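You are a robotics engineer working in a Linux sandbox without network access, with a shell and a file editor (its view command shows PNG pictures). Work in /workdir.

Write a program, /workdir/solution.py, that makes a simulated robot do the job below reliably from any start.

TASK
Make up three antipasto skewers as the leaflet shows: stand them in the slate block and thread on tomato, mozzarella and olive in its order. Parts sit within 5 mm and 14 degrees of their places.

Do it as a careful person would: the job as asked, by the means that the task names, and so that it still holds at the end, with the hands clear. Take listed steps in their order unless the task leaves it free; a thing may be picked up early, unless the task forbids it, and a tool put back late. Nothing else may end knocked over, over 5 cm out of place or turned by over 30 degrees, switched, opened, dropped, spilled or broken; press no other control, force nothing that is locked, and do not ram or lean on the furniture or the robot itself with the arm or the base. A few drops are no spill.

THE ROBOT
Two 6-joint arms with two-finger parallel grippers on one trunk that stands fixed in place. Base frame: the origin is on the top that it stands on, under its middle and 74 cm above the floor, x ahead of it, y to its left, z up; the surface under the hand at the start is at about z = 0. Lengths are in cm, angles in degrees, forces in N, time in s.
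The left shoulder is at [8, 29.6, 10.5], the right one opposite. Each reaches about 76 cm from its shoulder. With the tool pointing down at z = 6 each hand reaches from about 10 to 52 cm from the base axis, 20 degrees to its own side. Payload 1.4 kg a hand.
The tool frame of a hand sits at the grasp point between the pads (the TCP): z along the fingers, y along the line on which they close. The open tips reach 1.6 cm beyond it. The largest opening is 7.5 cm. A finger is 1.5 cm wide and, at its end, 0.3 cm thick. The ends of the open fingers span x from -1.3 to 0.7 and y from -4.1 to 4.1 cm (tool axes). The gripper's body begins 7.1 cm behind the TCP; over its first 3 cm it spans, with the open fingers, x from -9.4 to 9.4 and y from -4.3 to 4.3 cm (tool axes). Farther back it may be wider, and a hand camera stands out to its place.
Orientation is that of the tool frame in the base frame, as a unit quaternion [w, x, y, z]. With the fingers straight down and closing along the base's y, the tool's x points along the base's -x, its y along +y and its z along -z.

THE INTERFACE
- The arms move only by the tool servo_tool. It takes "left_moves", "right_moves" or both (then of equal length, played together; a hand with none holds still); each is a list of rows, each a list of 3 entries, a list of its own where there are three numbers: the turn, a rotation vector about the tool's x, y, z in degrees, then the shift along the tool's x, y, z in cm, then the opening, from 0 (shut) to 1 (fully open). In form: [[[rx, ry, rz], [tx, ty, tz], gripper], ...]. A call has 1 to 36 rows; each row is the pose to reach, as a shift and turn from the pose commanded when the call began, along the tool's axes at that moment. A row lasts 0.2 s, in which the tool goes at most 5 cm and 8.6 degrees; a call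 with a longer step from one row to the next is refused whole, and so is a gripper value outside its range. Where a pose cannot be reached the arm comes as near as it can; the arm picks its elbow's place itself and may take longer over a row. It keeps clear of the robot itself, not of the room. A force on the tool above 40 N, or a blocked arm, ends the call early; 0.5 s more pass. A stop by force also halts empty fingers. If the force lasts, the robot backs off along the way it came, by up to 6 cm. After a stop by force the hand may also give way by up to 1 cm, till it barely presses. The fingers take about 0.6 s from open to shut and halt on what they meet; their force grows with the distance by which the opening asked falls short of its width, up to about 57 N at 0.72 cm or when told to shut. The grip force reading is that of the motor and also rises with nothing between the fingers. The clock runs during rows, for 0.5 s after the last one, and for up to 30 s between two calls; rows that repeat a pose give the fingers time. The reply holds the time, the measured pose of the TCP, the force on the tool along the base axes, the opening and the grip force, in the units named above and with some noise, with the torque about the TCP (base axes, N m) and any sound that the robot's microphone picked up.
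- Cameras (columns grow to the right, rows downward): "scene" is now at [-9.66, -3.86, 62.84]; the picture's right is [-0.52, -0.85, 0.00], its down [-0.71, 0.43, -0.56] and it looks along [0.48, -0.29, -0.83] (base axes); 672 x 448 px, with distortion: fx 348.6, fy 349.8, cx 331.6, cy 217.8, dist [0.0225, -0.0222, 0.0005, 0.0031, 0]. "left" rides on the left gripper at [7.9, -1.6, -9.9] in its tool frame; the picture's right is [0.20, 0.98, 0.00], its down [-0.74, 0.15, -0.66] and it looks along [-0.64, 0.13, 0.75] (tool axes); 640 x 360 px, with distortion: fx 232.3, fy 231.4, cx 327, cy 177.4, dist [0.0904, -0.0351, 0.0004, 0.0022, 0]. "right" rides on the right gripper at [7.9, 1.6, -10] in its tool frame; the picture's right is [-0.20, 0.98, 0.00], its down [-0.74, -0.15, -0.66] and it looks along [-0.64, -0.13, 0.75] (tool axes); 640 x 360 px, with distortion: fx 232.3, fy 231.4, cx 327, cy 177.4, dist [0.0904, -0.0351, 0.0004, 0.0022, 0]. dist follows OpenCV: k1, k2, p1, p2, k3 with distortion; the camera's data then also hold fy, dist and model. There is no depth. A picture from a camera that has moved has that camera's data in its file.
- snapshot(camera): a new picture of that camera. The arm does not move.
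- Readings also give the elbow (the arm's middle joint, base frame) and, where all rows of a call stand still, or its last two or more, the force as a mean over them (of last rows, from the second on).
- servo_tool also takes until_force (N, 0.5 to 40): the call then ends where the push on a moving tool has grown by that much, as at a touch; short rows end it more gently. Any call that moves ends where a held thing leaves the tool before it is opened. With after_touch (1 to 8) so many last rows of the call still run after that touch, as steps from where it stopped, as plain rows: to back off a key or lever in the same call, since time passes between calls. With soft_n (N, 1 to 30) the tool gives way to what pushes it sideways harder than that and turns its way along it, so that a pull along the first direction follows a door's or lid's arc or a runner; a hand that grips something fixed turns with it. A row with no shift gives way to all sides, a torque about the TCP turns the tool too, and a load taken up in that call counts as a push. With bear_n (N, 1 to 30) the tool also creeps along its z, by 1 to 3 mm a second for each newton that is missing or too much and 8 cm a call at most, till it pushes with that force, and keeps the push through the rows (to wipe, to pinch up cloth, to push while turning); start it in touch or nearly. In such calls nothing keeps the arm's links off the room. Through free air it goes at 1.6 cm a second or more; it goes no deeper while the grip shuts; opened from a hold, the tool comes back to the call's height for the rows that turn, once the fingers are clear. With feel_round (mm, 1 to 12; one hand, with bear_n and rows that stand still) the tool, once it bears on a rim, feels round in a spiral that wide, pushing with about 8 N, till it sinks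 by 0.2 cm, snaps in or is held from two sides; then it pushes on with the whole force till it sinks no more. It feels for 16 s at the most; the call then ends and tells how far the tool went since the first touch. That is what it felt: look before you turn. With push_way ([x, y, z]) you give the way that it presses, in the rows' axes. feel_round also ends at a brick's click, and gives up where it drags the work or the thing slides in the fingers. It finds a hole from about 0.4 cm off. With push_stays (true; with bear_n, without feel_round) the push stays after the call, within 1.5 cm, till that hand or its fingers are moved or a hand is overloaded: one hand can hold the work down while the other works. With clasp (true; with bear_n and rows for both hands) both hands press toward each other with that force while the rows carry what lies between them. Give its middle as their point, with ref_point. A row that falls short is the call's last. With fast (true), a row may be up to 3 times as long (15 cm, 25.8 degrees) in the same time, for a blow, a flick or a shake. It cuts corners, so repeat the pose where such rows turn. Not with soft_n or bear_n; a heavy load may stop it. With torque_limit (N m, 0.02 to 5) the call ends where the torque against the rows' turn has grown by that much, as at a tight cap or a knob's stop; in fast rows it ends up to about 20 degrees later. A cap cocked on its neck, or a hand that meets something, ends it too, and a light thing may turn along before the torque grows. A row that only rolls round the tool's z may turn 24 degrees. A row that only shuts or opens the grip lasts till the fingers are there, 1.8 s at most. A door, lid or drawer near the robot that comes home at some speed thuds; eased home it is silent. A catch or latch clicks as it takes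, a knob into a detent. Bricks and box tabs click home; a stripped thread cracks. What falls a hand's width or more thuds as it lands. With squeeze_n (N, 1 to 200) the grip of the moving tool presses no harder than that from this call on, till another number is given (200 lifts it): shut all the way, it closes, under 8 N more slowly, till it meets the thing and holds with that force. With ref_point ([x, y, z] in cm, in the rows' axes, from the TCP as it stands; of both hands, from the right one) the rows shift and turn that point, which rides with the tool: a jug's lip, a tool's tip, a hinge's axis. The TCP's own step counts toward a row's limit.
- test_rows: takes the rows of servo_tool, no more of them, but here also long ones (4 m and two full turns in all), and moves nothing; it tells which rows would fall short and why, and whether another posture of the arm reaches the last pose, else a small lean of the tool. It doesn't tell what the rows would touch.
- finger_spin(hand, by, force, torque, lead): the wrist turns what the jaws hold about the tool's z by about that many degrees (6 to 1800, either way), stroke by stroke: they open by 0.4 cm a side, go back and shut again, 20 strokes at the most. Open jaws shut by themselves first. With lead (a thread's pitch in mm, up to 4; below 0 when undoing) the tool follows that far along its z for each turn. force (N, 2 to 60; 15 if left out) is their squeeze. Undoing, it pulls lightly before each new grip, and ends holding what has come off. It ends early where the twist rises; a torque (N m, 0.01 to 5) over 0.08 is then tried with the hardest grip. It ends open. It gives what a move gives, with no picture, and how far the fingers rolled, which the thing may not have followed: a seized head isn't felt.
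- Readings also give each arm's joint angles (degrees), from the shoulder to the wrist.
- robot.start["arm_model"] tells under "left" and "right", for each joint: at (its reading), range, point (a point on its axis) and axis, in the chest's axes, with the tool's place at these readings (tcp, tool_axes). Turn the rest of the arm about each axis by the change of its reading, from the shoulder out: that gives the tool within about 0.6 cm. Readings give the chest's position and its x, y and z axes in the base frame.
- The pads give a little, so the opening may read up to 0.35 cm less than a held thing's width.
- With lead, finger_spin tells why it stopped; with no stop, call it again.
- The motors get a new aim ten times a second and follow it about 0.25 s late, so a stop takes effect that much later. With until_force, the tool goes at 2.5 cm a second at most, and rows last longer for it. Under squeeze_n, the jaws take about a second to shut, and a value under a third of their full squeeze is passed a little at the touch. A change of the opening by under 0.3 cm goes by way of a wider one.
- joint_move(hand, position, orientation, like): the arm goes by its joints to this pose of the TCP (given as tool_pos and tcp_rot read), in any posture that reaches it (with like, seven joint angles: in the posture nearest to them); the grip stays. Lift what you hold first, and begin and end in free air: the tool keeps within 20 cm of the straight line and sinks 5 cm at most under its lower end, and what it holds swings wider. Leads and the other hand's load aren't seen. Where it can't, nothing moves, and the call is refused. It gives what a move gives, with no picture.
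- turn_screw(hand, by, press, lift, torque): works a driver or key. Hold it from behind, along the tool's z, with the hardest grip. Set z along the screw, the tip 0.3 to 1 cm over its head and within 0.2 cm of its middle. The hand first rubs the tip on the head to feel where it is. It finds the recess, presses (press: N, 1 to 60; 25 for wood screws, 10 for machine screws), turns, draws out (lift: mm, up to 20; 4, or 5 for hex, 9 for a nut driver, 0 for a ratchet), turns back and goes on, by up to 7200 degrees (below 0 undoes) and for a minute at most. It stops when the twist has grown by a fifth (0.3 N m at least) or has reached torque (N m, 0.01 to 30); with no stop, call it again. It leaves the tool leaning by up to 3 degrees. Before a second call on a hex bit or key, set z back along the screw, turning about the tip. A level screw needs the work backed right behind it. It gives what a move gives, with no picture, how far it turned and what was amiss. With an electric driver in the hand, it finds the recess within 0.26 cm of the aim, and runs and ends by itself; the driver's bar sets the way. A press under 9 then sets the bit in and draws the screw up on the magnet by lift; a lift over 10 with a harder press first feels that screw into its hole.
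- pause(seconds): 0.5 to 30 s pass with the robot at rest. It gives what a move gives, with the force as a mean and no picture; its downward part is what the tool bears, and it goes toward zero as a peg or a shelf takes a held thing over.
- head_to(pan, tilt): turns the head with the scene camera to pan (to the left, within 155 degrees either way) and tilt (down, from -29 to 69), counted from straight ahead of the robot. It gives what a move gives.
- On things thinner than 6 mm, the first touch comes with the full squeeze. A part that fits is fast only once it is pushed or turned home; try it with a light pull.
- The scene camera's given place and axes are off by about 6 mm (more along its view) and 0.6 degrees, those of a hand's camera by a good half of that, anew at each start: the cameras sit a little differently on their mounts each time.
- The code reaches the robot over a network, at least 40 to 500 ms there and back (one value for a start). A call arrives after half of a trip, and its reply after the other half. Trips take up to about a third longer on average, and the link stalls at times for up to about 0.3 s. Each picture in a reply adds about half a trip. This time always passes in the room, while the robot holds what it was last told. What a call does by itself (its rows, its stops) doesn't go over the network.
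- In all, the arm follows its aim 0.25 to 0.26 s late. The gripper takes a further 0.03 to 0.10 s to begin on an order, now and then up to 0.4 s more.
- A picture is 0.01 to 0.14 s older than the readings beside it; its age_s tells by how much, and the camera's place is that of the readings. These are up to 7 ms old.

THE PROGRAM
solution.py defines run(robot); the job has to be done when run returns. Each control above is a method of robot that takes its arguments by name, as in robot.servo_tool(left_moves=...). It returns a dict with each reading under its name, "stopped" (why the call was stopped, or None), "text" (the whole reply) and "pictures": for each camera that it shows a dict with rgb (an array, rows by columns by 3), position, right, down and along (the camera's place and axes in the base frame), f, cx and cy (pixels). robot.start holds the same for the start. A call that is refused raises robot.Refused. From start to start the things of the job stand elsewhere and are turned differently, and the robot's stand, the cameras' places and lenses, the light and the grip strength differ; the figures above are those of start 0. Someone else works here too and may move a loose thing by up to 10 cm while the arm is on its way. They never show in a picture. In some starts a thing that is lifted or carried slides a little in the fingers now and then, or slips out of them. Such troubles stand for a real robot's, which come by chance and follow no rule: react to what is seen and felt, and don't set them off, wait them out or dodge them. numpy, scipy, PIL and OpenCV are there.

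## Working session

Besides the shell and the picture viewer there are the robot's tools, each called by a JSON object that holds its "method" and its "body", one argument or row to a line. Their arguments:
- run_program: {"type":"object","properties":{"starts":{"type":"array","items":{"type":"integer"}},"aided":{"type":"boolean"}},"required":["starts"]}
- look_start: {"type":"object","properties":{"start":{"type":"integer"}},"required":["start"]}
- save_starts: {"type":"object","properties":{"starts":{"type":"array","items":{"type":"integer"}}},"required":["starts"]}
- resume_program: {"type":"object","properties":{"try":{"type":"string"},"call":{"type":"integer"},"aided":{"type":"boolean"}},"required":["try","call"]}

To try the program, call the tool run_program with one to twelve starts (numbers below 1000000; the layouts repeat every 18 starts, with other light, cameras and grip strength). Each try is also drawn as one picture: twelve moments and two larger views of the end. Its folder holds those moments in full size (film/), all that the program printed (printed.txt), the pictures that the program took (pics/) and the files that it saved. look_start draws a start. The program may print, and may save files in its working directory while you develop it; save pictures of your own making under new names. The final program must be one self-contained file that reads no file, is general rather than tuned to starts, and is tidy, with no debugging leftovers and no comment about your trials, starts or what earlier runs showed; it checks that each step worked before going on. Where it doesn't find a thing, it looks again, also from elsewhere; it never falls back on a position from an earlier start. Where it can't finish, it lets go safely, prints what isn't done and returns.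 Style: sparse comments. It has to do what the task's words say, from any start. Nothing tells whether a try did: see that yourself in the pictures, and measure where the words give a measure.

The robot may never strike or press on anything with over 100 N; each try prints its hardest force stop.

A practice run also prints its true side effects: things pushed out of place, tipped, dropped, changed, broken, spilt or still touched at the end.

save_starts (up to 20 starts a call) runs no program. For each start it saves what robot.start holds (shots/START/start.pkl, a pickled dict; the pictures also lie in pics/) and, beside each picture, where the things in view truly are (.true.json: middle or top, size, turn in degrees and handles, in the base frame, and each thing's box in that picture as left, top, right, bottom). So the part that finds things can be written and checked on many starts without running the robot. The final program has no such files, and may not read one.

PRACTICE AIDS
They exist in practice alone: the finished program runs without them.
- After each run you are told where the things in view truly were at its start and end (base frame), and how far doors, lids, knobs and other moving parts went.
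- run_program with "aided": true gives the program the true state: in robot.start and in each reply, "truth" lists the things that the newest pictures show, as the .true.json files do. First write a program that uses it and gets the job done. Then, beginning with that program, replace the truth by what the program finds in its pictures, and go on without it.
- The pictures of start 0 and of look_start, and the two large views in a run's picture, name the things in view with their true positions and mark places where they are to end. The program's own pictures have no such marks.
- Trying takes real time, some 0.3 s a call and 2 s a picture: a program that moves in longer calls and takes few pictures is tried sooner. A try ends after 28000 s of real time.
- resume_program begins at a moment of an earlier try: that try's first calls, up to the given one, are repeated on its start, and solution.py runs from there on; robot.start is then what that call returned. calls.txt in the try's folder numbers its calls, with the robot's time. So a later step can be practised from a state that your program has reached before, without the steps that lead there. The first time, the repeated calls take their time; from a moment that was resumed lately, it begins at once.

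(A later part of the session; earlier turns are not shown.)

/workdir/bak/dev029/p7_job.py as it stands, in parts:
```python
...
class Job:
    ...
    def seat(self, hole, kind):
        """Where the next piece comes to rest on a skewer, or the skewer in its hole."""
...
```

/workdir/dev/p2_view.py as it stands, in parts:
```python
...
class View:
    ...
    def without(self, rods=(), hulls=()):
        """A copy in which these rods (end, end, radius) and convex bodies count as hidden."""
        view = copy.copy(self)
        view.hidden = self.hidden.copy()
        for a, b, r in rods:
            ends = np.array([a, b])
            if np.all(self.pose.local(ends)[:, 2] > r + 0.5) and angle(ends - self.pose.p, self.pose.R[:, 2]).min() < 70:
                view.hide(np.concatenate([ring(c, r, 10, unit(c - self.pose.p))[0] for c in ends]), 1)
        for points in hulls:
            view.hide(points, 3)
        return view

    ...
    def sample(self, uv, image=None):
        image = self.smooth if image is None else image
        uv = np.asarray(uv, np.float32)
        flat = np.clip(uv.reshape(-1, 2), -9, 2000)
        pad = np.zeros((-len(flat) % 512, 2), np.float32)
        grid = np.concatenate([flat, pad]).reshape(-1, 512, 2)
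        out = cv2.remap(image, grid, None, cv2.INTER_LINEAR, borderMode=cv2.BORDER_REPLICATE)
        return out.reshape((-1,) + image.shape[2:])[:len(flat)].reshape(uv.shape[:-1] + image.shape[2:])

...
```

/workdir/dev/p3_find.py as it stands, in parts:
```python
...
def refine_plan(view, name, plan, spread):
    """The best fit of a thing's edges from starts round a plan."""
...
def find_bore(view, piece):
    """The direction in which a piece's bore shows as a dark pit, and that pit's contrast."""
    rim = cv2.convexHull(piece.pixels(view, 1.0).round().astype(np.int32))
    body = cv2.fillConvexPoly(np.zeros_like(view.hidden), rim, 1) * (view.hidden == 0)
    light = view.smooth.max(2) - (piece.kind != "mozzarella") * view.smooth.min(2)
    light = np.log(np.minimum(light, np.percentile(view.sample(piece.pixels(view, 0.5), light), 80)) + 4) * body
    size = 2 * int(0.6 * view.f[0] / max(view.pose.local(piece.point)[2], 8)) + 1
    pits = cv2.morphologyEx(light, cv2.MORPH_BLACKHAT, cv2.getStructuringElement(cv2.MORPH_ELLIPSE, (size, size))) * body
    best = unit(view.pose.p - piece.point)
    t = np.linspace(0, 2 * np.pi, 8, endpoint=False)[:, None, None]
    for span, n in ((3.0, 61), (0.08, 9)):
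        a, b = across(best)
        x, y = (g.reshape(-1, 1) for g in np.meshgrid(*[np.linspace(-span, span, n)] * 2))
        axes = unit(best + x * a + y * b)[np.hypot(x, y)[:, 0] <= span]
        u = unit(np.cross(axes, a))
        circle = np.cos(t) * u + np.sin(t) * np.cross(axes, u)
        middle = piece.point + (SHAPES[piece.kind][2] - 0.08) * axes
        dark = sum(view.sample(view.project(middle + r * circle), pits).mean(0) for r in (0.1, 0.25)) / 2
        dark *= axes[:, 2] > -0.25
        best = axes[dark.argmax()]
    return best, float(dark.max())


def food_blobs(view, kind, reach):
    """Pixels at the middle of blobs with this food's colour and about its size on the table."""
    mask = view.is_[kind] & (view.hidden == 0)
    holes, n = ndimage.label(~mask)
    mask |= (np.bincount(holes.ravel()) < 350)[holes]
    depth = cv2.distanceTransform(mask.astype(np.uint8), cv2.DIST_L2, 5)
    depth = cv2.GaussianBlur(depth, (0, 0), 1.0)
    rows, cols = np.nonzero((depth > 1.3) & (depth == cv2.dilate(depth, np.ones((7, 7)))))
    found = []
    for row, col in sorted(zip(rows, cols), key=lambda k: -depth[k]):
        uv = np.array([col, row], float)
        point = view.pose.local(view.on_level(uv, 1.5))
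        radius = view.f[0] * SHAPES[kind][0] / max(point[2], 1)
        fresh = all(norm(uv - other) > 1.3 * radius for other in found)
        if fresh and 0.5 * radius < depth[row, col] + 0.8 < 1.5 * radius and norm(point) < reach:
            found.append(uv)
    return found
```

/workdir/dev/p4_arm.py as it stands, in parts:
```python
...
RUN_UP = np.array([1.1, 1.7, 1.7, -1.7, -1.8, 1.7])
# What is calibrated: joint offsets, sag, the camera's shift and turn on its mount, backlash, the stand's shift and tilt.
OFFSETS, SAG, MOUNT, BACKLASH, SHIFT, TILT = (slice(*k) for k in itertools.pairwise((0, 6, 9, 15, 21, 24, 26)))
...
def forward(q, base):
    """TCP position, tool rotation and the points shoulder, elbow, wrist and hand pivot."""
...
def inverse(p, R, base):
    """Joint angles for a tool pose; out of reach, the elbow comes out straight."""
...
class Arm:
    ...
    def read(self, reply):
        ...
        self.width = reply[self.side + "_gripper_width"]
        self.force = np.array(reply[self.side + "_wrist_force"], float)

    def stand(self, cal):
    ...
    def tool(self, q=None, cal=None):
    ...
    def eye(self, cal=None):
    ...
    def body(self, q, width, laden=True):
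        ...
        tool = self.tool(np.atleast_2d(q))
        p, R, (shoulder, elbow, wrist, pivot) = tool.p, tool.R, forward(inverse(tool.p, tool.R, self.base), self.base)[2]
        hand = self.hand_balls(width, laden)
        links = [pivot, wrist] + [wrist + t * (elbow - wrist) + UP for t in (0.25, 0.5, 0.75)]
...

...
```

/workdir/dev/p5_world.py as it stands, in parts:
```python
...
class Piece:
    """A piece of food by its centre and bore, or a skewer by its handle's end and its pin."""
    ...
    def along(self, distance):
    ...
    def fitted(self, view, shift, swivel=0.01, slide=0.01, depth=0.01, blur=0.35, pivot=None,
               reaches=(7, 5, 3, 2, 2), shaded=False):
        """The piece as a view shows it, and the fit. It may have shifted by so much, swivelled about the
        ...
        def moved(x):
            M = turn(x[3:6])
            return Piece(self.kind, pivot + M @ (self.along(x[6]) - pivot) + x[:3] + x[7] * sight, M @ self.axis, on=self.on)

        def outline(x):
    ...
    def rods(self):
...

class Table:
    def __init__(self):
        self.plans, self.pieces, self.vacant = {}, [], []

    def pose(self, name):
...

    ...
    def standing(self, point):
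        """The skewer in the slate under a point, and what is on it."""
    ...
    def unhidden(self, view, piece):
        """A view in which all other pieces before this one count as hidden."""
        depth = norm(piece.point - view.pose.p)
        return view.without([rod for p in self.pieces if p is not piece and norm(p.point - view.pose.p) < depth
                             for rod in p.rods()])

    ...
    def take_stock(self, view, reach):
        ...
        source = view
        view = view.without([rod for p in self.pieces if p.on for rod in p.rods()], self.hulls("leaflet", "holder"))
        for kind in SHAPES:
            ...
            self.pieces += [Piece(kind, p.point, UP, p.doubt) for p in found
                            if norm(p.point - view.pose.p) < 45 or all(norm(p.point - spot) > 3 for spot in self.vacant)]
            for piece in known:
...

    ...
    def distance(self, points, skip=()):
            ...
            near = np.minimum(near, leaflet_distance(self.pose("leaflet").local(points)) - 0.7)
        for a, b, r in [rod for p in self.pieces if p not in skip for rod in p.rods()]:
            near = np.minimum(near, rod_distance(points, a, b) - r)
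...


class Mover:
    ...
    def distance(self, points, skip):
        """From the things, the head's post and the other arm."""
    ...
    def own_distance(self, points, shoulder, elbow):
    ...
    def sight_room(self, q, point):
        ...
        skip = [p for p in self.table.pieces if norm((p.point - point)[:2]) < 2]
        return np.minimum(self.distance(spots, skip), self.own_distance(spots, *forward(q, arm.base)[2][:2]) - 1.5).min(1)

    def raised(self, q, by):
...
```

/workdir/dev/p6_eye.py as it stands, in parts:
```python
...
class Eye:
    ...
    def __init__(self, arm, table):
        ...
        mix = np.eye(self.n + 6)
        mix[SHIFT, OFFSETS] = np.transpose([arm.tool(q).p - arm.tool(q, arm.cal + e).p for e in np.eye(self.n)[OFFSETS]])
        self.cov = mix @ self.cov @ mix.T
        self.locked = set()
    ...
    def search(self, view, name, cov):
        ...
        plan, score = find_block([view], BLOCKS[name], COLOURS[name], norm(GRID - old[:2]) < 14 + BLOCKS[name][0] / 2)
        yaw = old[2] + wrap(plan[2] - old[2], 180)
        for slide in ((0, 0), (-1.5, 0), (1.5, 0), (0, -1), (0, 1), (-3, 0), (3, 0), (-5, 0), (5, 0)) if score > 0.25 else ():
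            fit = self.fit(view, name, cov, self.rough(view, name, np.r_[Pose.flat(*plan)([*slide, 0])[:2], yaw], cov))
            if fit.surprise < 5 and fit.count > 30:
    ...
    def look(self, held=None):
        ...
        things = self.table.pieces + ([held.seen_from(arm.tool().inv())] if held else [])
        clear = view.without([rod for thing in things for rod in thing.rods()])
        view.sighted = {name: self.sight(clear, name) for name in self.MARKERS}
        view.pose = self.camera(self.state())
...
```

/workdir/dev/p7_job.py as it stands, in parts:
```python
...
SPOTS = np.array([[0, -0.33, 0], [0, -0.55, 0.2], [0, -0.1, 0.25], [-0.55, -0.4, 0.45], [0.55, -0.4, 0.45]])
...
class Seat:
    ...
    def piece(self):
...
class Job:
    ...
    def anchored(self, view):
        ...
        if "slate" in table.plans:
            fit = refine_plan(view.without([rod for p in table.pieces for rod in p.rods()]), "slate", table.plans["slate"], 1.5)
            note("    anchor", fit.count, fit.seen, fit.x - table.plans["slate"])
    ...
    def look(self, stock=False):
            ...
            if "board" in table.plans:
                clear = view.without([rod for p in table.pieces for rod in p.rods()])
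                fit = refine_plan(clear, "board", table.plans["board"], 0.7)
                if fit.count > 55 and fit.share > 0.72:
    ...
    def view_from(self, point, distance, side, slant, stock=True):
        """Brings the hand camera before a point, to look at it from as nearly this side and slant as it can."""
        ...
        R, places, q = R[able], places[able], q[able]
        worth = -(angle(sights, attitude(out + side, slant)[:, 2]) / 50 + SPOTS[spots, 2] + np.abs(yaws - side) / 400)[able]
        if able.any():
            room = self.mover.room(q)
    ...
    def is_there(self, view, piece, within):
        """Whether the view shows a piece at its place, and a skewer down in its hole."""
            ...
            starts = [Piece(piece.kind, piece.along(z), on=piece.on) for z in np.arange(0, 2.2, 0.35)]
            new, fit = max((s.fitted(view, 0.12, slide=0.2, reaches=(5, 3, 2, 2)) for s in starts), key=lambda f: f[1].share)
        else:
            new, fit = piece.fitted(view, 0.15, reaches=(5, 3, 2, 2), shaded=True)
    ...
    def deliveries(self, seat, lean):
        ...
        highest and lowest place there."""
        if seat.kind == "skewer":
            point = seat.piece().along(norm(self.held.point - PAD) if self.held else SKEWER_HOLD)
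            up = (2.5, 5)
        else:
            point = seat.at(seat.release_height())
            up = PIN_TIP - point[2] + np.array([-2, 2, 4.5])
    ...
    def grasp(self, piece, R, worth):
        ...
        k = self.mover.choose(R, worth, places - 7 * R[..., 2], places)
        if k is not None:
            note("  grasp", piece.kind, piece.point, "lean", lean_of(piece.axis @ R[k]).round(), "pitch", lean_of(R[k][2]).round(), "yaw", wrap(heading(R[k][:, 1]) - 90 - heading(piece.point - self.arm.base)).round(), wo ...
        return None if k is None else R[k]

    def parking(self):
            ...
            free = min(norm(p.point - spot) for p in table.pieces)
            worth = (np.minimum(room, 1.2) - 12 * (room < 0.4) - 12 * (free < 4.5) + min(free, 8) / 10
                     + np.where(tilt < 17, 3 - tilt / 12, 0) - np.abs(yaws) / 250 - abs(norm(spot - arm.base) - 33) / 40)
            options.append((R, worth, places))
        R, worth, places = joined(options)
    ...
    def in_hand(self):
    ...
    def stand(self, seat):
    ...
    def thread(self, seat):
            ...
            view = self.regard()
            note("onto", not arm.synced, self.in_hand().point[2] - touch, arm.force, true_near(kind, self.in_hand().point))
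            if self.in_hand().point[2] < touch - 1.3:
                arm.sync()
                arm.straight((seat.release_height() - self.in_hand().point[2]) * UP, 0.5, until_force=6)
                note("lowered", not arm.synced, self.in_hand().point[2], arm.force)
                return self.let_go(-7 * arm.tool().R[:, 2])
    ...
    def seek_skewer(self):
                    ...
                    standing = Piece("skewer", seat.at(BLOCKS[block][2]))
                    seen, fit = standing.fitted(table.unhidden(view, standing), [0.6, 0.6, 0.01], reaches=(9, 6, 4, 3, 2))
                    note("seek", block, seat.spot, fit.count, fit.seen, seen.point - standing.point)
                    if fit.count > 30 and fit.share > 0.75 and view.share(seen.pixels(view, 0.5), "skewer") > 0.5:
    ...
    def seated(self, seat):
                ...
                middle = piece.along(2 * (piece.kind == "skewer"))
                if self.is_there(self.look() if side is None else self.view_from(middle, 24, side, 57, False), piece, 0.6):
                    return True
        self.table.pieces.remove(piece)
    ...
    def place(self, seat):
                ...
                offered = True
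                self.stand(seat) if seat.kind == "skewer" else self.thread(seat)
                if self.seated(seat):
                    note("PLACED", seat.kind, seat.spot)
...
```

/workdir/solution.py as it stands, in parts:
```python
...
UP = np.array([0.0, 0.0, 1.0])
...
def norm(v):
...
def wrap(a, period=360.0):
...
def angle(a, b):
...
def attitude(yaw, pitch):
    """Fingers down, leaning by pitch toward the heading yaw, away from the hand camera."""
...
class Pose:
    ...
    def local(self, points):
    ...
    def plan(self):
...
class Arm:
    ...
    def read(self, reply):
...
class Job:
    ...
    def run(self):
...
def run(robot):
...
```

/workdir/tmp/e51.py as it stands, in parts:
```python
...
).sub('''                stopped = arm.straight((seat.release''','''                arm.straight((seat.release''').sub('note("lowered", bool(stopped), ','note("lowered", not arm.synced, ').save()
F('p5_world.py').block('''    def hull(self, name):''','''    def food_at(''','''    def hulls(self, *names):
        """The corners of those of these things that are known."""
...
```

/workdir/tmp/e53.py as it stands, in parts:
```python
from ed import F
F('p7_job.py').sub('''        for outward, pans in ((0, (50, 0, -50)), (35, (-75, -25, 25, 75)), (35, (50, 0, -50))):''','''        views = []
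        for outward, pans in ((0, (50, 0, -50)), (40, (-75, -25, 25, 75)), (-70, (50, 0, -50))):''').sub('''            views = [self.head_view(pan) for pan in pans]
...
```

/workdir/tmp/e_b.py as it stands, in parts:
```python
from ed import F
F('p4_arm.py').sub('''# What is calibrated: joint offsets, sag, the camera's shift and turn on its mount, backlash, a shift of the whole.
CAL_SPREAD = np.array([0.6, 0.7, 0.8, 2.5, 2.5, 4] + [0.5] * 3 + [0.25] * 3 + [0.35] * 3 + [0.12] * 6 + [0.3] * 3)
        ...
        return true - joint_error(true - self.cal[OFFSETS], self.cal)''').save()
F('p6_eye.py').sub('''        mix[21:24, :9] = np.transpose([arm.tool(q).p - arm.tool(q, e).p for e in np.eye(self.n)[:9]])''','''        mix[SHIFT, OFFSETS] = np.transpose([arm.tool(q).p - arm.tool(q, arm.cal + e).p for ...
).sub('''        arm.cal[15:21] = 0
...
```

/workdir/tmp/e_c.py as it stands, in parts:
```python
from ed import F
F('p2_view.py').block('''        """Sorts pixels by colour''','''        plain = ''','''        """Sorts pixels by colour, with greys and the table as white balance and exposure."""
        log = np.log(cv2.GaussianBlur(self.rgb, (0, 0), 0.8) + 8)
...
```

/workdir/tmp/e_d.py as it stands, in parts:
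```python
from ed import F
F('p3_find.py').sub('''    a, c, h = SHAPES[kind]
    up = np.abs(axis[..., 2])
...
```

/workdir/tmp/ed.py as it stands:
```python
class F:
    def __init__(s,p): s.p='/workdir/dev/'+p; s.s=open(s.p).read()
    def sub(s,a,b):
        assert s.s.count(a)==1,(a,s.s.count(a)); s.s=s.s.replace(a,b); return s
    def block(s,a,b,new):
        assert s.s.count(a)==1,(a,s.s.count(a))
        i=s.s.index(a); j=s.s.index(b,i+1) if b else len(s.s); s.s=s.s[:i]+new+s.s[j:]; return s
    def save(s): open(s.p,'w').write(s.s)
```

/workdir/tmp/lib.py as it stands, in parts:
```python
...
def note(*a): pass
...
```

{"method": "run_program", "body": {
  "starts": [187],
  "aided": true
}}

```text
start 187: the program ran to its end; ended at 755 s after 453 calls; force stops 0; side effects: none; picture: runs/044_start187/film.png
truly, at the start (base frame, cm): buffet skewer middle [14.8, -17.0, 7.3], turned 135.0 degrees; cherry tomato middle [39.5, -26.5, 1.3], turned 52.0 degrees; mozzarella ball middle [20.6, -47.4, 1.3], turned 157.0 degrees; pitted olive middle [31.0, -16.1, 1.4], turned -123.0 degrees; buffet skewer middle [11.0, -13.1, 7.3], turned 135.0 degrees; pitted olive middle [31.7, -21.2, 1.4], turned 120.0 degrees; mozzarella ball middle [51.4, -44.6, 2.5], turned -118.0 degrees; cherry tomato middle [52.3, -57.9, 1.3], turned 155.0 degrees; buffet skewer middle [7.1, -9.2, 7.3], turned 135.0 degrees; cherry tomato middle [42.9, -32.8, 1.3], turned -176.0 degrees; mozzarella ball middle [32.0, -58.6, 1.3], turned 69.0 degrees; pitted olive middle [31.9, -51.9, 1.4], turned 30.0 degrees; leaflet middle [-0.2, -51.1, 13.3], turned 138.0 degrees; mozzarella tub middle [25.7, -87.5, 3.8], turned 126.0 degrees; beech board middle [42.4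, -48.1, 0.6], turned 135.0 degrees; slate block middle [27.2, -29.3, 1.4], turned 135.0 degrees
truly, at the end (base frame, cm): buffet skewer middle [14.8, -17.0, 7.3], turned 135.0 degrees; cherry tomato middle [39.5, -26.5, 1.3], turned 52.0 degrees; pitted olive middle [31.0, -16.1, 1.4], turned -123.0 degrees; buffet skewer middle [7.0, -9.2, 7.3], turned -53.0 degrees; pitted olive middle [31.7, -21.2, 1.4], turned 120.0 degrees; mozzarella ball middle [51.4, -44.6, 2.5], turned -118.0 degrees; cherry tomato middle [52.3, -57.9, 1.3], turned 155.0 degrees; buffet skewer middle [32.6, -34.6, 7.7], turned 38.0 degrees; cherry tomato middle [42.9, -32.8, 1.3], turned -176.0 degrees; mozzarella ball middle [32.0, -58.6, 1.3], turned 69.0 degrees; pitted olive middle [31.9, -51.9, 1.4], turned 30.0 degrees; leaflet middle [-0.2, -51.1, 13.3], turned 138.0 degrees; slate block middle [27.2, -29.3, 1.4], turned 135.0 degrees; beech board middle [42.4, -48.1, 0.6], turned 135.0 degrees
Not done: FAULT align
  still missing: skewer at hole 2
  still missing: skewer at hole 3
  still missing: tomato at hole 1
  still missing: olive at hole 2
  still missing: tomato at hole 3
  still missing: mozzarella at hole 1
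  still missing: mozzarella at hole 2
  still missing: mozzarella at hole 3
  still missing: olive at hole 1
  still missing: tomato at hole 2
  still missing: olive at hole 3
```

```bash
cd /workdir && cat > dev/final.py <<'EOF'
import ast,glob,re,collections
src=''.join(open(f).read() for f in sorted(glob.glob('/workdir/dev/p[0-9]_*.py')))+'\n\ndef run(robot):\n    Job(robot).run()\n'
def dbg(e):
    if isinstance(e,ast.IfExp): e=e.body
    return isinstance(e,ast.Call) and isinstance(e.func,ast.Name) and e.func.id in('note','keep','audit')
drop=set()
for n in ast.walk(ast.parse(src)):
    if isinstance(n,ast.Expr) and dbg(n.value): drop|=set(range(n.lineno,n.end_lineno+1))
out='\n'.join(l for k,l in enumerate(src.split('\n'),1) if k not in drop)
open('/workdir/solution.py','w').write(out)
tree=ast.parse(out)
print('lines',out.count('\n'),'dropped',len(drop))
for k,l in enumerate(out.split('\n'),1):
    if len(l)>120: print('long',k,len(l),l.strip()[:60])
import builtins
loads=collections.Counter(n.id for n in ast.walk(tree) if isinstance(n,ast.Name) and isinstance(n.ctx,ast.Load))
attrs=collections.Counter(n.attr for n in ast.walk(tree) if isinstance(n,ast.Attribute) and isinstance(n.ctx,ast.Load))
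defined=set(dir(builtins))
for n in ast.walk(tree):
    if isinstance(n,ast.Name) and isinstance(n.ctx,ast.Store): defined.add(n.id)
    elif isinstance(n,(ast.FunctionDef,ast.ClassDef)):
        defined.add(n.name)
        if not loads[n.name] and not attrs[n.name] and not n.name.startswith('__'): print('unused def',n.name)
    elif isinstance(n,ast.arg): defined.add(n.arg)
    elif isinstance(n,ast.alias):
        defined.add(n.asname or n.name)
        if not loads[n.asname or n.name]: print('unused import',n.name)
    elif isinstance(n,ast.ExceptHandler) and n.name: defined.add(n.name)
    elif isinstance(n,ast.Attribute) and isinstance(n.ctx,ast.Store) and not attrs[n.attr]: print('unused attr',n.attr,n.lineno)
print('undefined',[n for n in loads if n not in defined])
for n in tree.body:
    if isinstance(n,ast.Assign):
        for t in ast.walk(n):
            if isinstance(t,ast.Name) and isinstance(t.ctx,ast.Store) and not loads[t.id]: print('unused global',t.id)
for f in ast.walk(tree):
    if isinstance(f,ast.FunctionDef):
        L={n.id for n in ast.walk(f) if isinstance(n,ast.Name) and isinstance(n.ctx,ast.Load)}
        S={n.id for n in ast.walk(f) if isinstance(n,ast.Name) and isinstance(n.ctx,ast.Store)}|{a.arg for a in f.args.args}
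        u=S-L-{'_','self'}
        if u: print('unused local',f.name,u)
EOF
python3 dev/final.py; python3 --version
```

```text
Python 3.13.15Traceback (most recent call last):
  File "/workdir/dev/final.py", line 11, in <module>
    tree=ast.parse(out)
    return compile(source, filename, mode, flags,
                   _feature_version=feature_version, optimize=optimize)
  File "<unknown>", line 1548
    return None if k is None else R[k]
    ^^^^^^
IndentationError: expected an indented block after 'if' statement on line 1547
```

```bash
cd /workdir && cat > tmp/e54.py <<'EOF'
from ed import F
f=F('p7_job.py').sub('''        if k is not None:
            note("  grasp"''','''        note("  grasp"''').sub('worth[k].round(2))\n        return None if k','worth[k].round(2)) if k is not None else None\n        return None if k').save()
EOF
export PYTHONPATH=$PYTHONPATH:tmp; python3 tmp/e54.py; python3 dev/final.py
```

```text
lines 1898 dropped 33
long 192 121 if np.all(self.pose.local(ends)[:, 2] > r + 0.5) and angle(e
long 510 121 pits = cv2.morphologyEx(light, cv2.MORPH_BLACKHAT, cv2.getSt
long 555 121 # What is calibrated: joint offsets, sag, the camera's shift
long 669 121 p, R, (shoulder, elbow, wrist, pivot) = tool.p, tool.R, forw
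long 849 125 return Piece(self.kind, pivot + M @ (self.along(x[6]) - pivo
long 950 121 if norm(p.point - view.pose.p) < 45 or all(norm(p.point - sp
long 1025 122 return np.minimum(self.distance(spots, skip), self.own_dista
long 1123 121 mix[SHIFT, OFFSETS] = np.transpose([arm.tool(q).p - arm.tool
long 1172 126 for slide in ((0, 0), (-1.5, 0), (1.5, 0), (0, -1), (0, 1), 
long 1297 128 fit = refine_plan(view.without([rod for p in table.pieces fo
long 1383 124 worth = -(angle(sights, attitude(out + side, slant)[:, 2]) /
long 1459 125 new, fit = max((s.fitted(view, 0.12, slide=0.2, reaches=(5, 
long 1565 121 + np.where(tilt < 17, 3 - tilt / 12, 0) - np.abs(yaws) / 250
long 1764 122 seen, fit = standing.fitted(table.unhidden(view, standing), 
long 1828 123 if self.is_there(self.look() if side is None else self.view_
unused attr force 622
undefined []
unused local food_blobs {'n'}
```

```bash
cd /workdir && cat > tmp/e55.py <<'EOF'
from ed import F
F('p2_view.py').sub('''            if np.all(self.pose.local(ends)[:, 2] > r + 0.5) and angle(ends - self.pose.p, self.pose.R[:, 2]).min() < 70:
''','''            local = self.pose.local(ends)
            if np.all(local[:, 2] > r + 0.5) and angle(local, UP).min() < 70:
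''').sub('''        grid = np.concatenate([flat, pad]).reshape(-1, 512, 2)
        out = cv2.remap(image, grid, None,''','''        spots = np.concatenate([flat, pad]).reshape(-1, 512, 2)
        out = cv2.remap(image, spots, None,''').save()
F('p3_find.py').sub('''    pits = cv2.morphologyEx(light, cv2.MORPH_BLACKHAT, cv2.getStructuringElement(cv2.MORPH_ELLIPSE, (size, size))) * body
''','''    disc = cv2.getStructuringElement(cv2.MORPH_ELLIPSE, (size, size))
    pits = cv2.morphologyEx(light, cv2.MORPH_BLACKHAT, disc) * body
''').sub('holes, n = ndimage.label(~mask)','holes, _ = ndimage.label(~mask)').save()
F('p4_arm.py').sub("# What is calibrated: joint offsets, sag, the camera's shift and turn on its mount, backlash, the stand's shift and tilt.","# What is calibrated: joint offsets, sag, the camera's pose on its mount, backlash, the stand's shift and tilt."
).sub('''        p, R, (shoulder, elbow, wrist, pivot) = tool.p, tool.R, forward(inverse(tool.p, tool.R, self.base), self.base)[2]
''','''        p, R = tool.p, tool.R
        shoulder, elbow, wrist, pivot = forward(inverse(p, R, self.base), self.base)[2]
''').sub('''        self.force = np.array(reply[self.side + "_wrist_force"], float)
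''','').save()
F('p5_world.py').sub('''            return Piece(self.kind, pivot + M @ (self.along(x[6]) - pivot) + x[:3] + x[7] * sight, M @ self.axis, on=self.on)
''','''            point = pivot + M @ (self.along(x[6]) - pivot) + x[:3] + x[7] * sight
            return Piece(self.kind, point, M @ self.axis, on=self.on)
''').sub('''                            if norm(p.point - view.pose.p) < 45 or all(norm(p.point - spot) > 3 for spot in self.vacant)]''','''                            if norm(p.point - view.pose.p) < 45 or all(norm(p.point - v) > 3 for v in self.vacant)]'''
).sub('''        return np.minimum(self.distance(spots, skip), self.own_distance(spots, *forward(q, arm.base)[2][:2]) - 1.5).min(1)
''','''        shoulder, elbow, _, _ = forward(q, arm.base)[2]
        return np.minimum(self.distance(spots, skip), self.own_distance(spots, shoulder, elbow) - 1.5).min(1)
''').save()
F('p6_eye.py').sub('''        mix[SHIFT, OFFSETS] = np.transpose([arm.tool(q).p - arm.tool(q, arm.cal + e).p for e in np.eye(self.n)[OFFSETS]])
''','''        moved = np.array([arm.tool(q, arm.cal + e).p for e in np.eye(self.n)[OFFSETS]])
        mix[SHIFT, OFFSETS] = (arm.tool(q).p - moved).T
''').sub('''        yaw = old[2] + wrap(plan[2] - old[2], 180)
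        for slide in ((0, 0), (-1.5, 0), (1.5, 0), (0, -1), (0, 1), (-3, 0), (3, 0), (-5, 0), (5, 0)) if score > 0.25 else ():
''','''        if score <= 0.25:
            return
        yaw = old[2] + wrap(plan[2] - old[2], 180)
        for slide in ((0, 0), (-1.5, 0), (1.5, 0), (0, -1), (0, 1), (-3, 0), (3, 0), (-5, 0), (5, 0)):
''').sub('''        clear = view.without([rod for thing in things for rod in thing.rods()])
''','''        clear = view.without(rods_of(things))
''').save()
F('p5_world.py').sub('''class Table:
''','''def rods_of(pieces):
    return [rod for piece in pieces for rod in piece.rods()]


class Table:
''').sub('''        return view.without([rod for p in self.pieces if p is not piece and norm(p.point - view.pose.p) < depth
                             for rod in p.rods()])''','''        return view.without(rods_of(p for p in self.pieces if p is not piece and norm(p.point - view.pose.p) < depth))'''
).sub('view.without([rod for p in self.pieces if p.on for rod in p.rods()], self','view.without(rods_of(p for p in self.pieces if p.on), self'
).sub('for a, b, r in [rod for p in self.pieces if p not in skip for rod in p.rods()]:','for a, b, r in rods_of(p for p in self.pieces if p not in skip):').save()
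F('p7_job.py').sub('refine_plan(view.without([rod for p in table.pieces for rod in p.rods()]), "slate"','refine_plan(view.without(rods_of(table.pieces)), "slate"'
).sub('''                clear = view.without([rod for p in table.pieces for rod in p.rods()])
                fit = refine_plan(clear, "board",''','''                fit = refine_plan(view.without(rods_of(table.pieces)), "board",'''
).sub('''        worth = -(angle(sights, attitude(out + side, slant)[:, 2]) / 50 + SPOTS[spots, 2] + np.abs(yaws - side) / 400)[able]
''','''        askew = angle(sights, attitude(out + side, slant)[:, 2])
        worth = -(askew / 50 + SPOTS[spots, 2] + np.abs(yaws - side) / 400)[able]
''').sub('''            new, fit = max((s.fitted(view, 0.12, slide=0.2, reaches=(5, 3, 2, 2)) for s in starts), key=lambda f: f[1].share)
''','''            fits = [start.fitted(view, 0.12, slide=0.2, reaches=(5, 3, 2, 2)) for start in starts]
            new, fit = max(fits, key=lambda f: f[1].share)
''').sub('''            worth = (np.minimum(room, 1.2) - 12 * (room < 0.4) - 12 * (free < 4.5) + min(free, 8) / 10
                     + np.where(tilt < 17, 3 - tilt / 12, 0) - np.abs(yaws) / 250 - abs(norm(spot - arm.base) - 33) / 40)
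''','''            worth = np.minimum(room, 1.2) - 12 * (room < 0.4) - 12 * (free < 4.5) + min(free, 8) / 10
            worth += np.where(tilt < 17, 3 - tilt / 12, 0) - np.abs(yaws) / 250 - abs(norm(spot - arm.base) - 33) / 40
''').sub('''                    seen, fit = standing.fitted(table.unhidden(view, standing), [0.6, 0.6, 0.01], reaches=(9, 6, 4, 3, 2))
''','''                    clear = table.unhidden(view, standing)
                    seen, fit = standing.fitted(clear, [0.6, 0.6, 0.01], reaches=(9, 6, 4, 3, 2))
''').sub('''                if self.is_there(self.look() if side is None else self.view_from(middle, 24, side, 57, False), piece, 0.6):
''','''                view = self.look() if side is None else self.view_from(middle, 24, side, 57, stock=False)
                if self.is_there(view, piece, 0.6):
''').sub(' - touch, arm.force, ',' - touch, ').sub('self.in_hand().point[2], arm.force)','self.in_hand().point[2])'
).sub('''                self.stand(seat) if seat.kind == "skewer" else self.thread(seat)
''','''                if seat.kind == "skewer":
                    self.stand(seat)
                else:
                    self.thread(seat)
''').save()
EOF
export PYTHONPATH=$PYTHONPATH:tmp; python3 tmp/e55.py; python3 dev/final.py; sed -n '/^class Job/,$p' solution.py | sed -n '1,140p'
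```

```text
lines 1914 dropped 33
undefined []
class Job:
    def __init__(self, robot):
        self.robot = robot
        self.troubles = Setback, robot.Refused, ValueError, cv2.error
        self.arms = [Arm(robot, side) for side in ("left", "right")]
        self.table = Table()
        self.arm = self.mover = self.eye = self.held = None
        self.head_error = Pose.flat(0, 0, 0)
        self.proof, self.cleared = {}, []

    # ---- looking

    def head_view(self, pan):
        self.robot.head_to(pan=float(pan), tilt=54)
        view = View(self.robot.snapshot(camera="scene")["pictures"]["scene"])
        post = [(np.zeros(3), 3 * UP, 6.5), (np.zeros(3), np.array([-9.0, 0, 40]), 3.0)]
        view = view.without([rod for arm in self.arms for rod in arm.rods()] + post, [arm.plate() for arm in self.arms])
        return self.anchored(view.at(self.head_error @ view.pose))

    def anchored(self, view):
        """A head view moved so that it shows the slate at its known place, if it shows it well."""
        table = self.table
        if "slate" in table.plans:
            fit = refine_plan(view.without(rods_of(table.pieces)), "slate", table.plans["slate"], 1.5)
            if fit.count > 70 and fit.share > 0.7:
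                view.pose, view.weight = table.pose("slate") @ Pose.flat(*fit.x).inv() @ view.pose, 1.0
        return view

    def find(self, name, views):
        """Looks for a block or the leaflet in head views; the best match so far counts."""
        table = self.table
        if name == "leaflet":
            plan, score = find_leaflet(views)
        else:
            views = [v.without(hulls=table.hulls("leaflet")) for v in views]
            near = norm(GRID - table.plans["slate"][:2]) < 42 if name != "slate" else norm(GRID) < 70
            plan, score = find_block(views, BLOCKS[name], COLOURS[name], near)
        fits = [refine_plan(view, name, plan, 1.5) for view in views]
        proof, fit = max(((f.merit * v.weight, f) for f, v in zip(fits, views)), key=lambda k: k[0])
        if score > 0.45 and fit.share > 0.45 and proof > self.proof.get(name, 0):
            table.plans[name], self.proof[name] = fit.x, proof

    def swing_aside(self, by, pan=0):
        """Turns the folded working arm, so that the head sees what it hid."""
        arm = self.arm
        toward = heading(self.table.pose("slate").p - arm.base)
        self.mover.swing(np.r_[toward + by * -np.sign(arm.base[1]), FOLDED, 0, 0])
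        return self.head_view(heading(self.table.pose("slate").p + [10, 0, 0]) + pan)

    def find_slate(self):
        """Folds both arms clear of the leaflet and looks round for the slate. Gives the views."""
        table = self.table
        movers = [Mover(arm, other, table) for arm, other in itertools.permutations(self.arms)]
        self.find("leaflet", [self.head_view(pan) for pan in (-50, 0, 50)])
        views = []
        for outward, pans in ((0, (50, 0, -50)), (40, (-75, -25, 25, 75)), (-70, (50, 0, -50))):
            for mover in movers:
                arm = mover.arm
                if not outward:
                    mover.escape()
                mover.swing(np.r_[arm.q[0] + outward * np.sign(arm.base[1]), FOLDED, arm.q[4:]])
            views += [self.head_view(pan) for pan in pans]
            for name in ("leaflet", "slate"):
                self.find(name, views)
            if "slate" in table.plans:
                return views
        raise Setback("the slate block was not found")

    def survey(self):
        table = self.table
        views = self.find_slate()
        self.arm, other = sorted(self.arms, key=lambda arm: norm(table.pose("slate").p - arm.base))
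        self.mover = Mover(self.arm, other, table)
        views = [self.anchored(view) for view in views] + [self.swing_aside(by) for by in (50, -50)]
        for name in ("leaflet", "holder", "board"):
            self.find(name, views)
        for by in (75, -75, 30, -30):
            if "holder" not in table.plans:
                self.find("holder", [self.swing_aside(by, pan) for pan in (-25, 25)])
        if "holder" not in table.plans:
            raise Setback("the skewers were not found")
        table.pieces = [seat.piece() for seat in free_holes(table, "holder")]
        for view in views:
            table.take_stock(view, 125)
        self.eye = Eye(self.arm, table)

    def look(self, stock=False):
        view = self.eye.look(self.held)
        if stock:
            table = self.table
            if "board" in table.plans:
                fit = refine_plan(view.without(rods_of(table.pieces)), "board", table.plans["board"], 0.7)
                if fit.count > 55 and fit.share > 0.72:
                    table.plans["board"] = fit.x
            table.take_stock(view.without(self.in_hand().rods()) if self.held else view, 45)
        return view

    def view_from(self, point, distance, side, slant, stock=True):
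        """Brings the hand camera before a point, to look at it from as nearly this side and slant as it can."""
        arm = self.arm
        out = heading(point - arm.base)
        yaws, pitches, spots = grid(np.arange(-180, 180, 12.0), np.arange(-30, 56, 5.0), range(len(SPOTS)))
        R, rays = attitude(out + yaws, pitches), unit(np.c_[SPOTS[spots, :2], np.ones(len(spots))])
        places = point - np.einsum("nij,nj->ni", R, arm.mount(distance * rays))
        sights = np.einsum("nij,nj->ni", R, rays @ arm.mount.R.T)
        q = arm.solve(places, R)
        able = arm.allows(q)
        R, places, q = R[able], places[able], q[able]
        askew = angle(sights, attitude(out + side, slant)[:, 2])
        worth = -(askew / 50 + SPOTS[spots, 2] + np.abs(yaws - side) / 400)[able]
        if able.any():
            room = self.mover.room(q)
            worth += np.minimum(room, 2) - 9 * (room < 1) + np.clip(self.mover.sight_room(q, point) - 1.2, -3, 0)
        k = self.mover.choose(R, worth, places) if able.any() else None
        if k is None:
            raise Setback("there is no room to look")
        self.mover.travel(q[k])
        return self.look(stock)

    def calibrate(self):
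        table = self.table
        first = table.pose("slate")
        slate, holder = first.p, table.pose("holder").p
        views = [(slate, 34, 0, 37), (slate, 29, -55, 37), (slate, 29, 55, 37), ((slate + holder) / 2, 31, 0, 52)]
        good = 0
        for view in views + [(slate, 38, side, 47) for side in (30, -30, 70, -70)]:
            with contextlib.suppress(Setback):
                good += good < 4 and self.view_from(*view, stock=False).sighted["slate"] is True
        if good < 2:
            raise Setback("the hand camera could not make out the slate")
        self.head_error = table.pose("slate") @ first.inv()
        table.shift(self.head_error)

    def examine(self, piece):
        """Finds how a piece's bore runs, by its dark mouth or by a lying olive's outline. Tells whether it did."""
        misses = 0
        for side, slant in ((0, 30), (75, 45), (-75, 45), (40, 55), (-40, 55), (0, 57)):
            view = self.view_from(piece.point, 21, side, slant)
            if piece.view is not view and self.track(view, piece, 0.6) is None:
                misses += 1
```

```bash
cd /workdir && cp -r dev bak/dev045 && cp solution.py bak/final045.py && grep -n "truth\|open(\|note\|keep(\|audit\|pickle\|traceback" solution.py; grep -c "" solution.py
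```

```text
1914
```

{"method": "run_program", "body": {
  "starts": [216]
}}

```text
start 216: the program ran to its end; ended at 702 s after 388 calls; force stops 0; side effects: none; picture: runs/045_start216/film.png
truly, at the start (base frame, cm): cherry tomato middle [10.0, -1.1, 1.3], turned -43.0 degrees; mozzarella ball middle [40.8, -20.7, 1.3], turned 137.0 degrees; pitted olive middle [32.0, -12.2, 1.4], turned 120.0 degrees; pitted olive middle [19.8, -23.2, 1.4], turned 9.0 degrees; mozzarella ball middle [4.8, -14.0, 1.3], turned -89.0 degrees; cherry tomato middle [25.7, -35.1, 1.3], turned 53.0 degrees; buffet skewer middle [56.6, -47.4, 7.3], turned -45.0 degrees; cherry tomato middle [25.4, 5.4, 1.3], turned 105.0 degrees; mozzarella ball middle [33.2, -2.8, 1.3], turned -59.0 degrees; pitted olive middle [9.6, -16.0, 1.4], turned -54.0 degrees; slate block middle [36.4, -27.2, 1.4], turned -45.0 degrees; mozzarella tub middle [38.0, 30.9, 3.8], turned -54.0 degrees; green olives jar middle [27.9, 42.1, 8.0], turned -38.0 degrees; leaflet middle [59.9, -15.3, 13.3], turned -49.0 degrees; beech board middle [21.2, -8.5, 0.6], turned -45.0 degrees
truly, at the end (base frame, cm): buffet skewer middle [41.7, -32.5, 7.7], turned -37.0 degrees; cherry tomato middle [36.5, -27.1, 11.1], turned 150.0 degrees; mozzarella ball middle [36.6, -27.2, 8.6], turned 119.0 degrees; pitted olive middle [41.9, -32.5, 11.1], turned 161.0 degrees; buffet skewer middle [36.5, -27.2, 7.7], turned -24.0 degrees; pitted olive middle [36.6, -27.2, 6.0], turned -63.0 degrees; mozzarella ball middle [31.1, -21.9, 8.5], turned -137.0 degrees; cherry tomato middle [31.2, -21.9, 5.9], turned 106.0 degrees; buffet skewer middle [31.1, -21.9, 7.7], turned -8.0 degrees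; cherry tomato middle [41.9, -32.5, 5.9], turned 38.0 degrees; mozzarella ball middle [41.9, -32.6, 8.5], turned -116.0 degrees; pitted olive middle [31.2, -21.9, 11.1], turned -50.0 degrees; green olives jar middle [27.9, 42.1, 8.0], turned -38.0 degrees; mozzarella tub middle [38.0, 30.9, 3.8], turned -54.0 degrees; slate block middle [36.4, -27.2, 1.4], turned -45.0 degrees; beech board middle [21.2, -8.5, 0.6], turned -45.0 degrees
All three skewers are made up.
```

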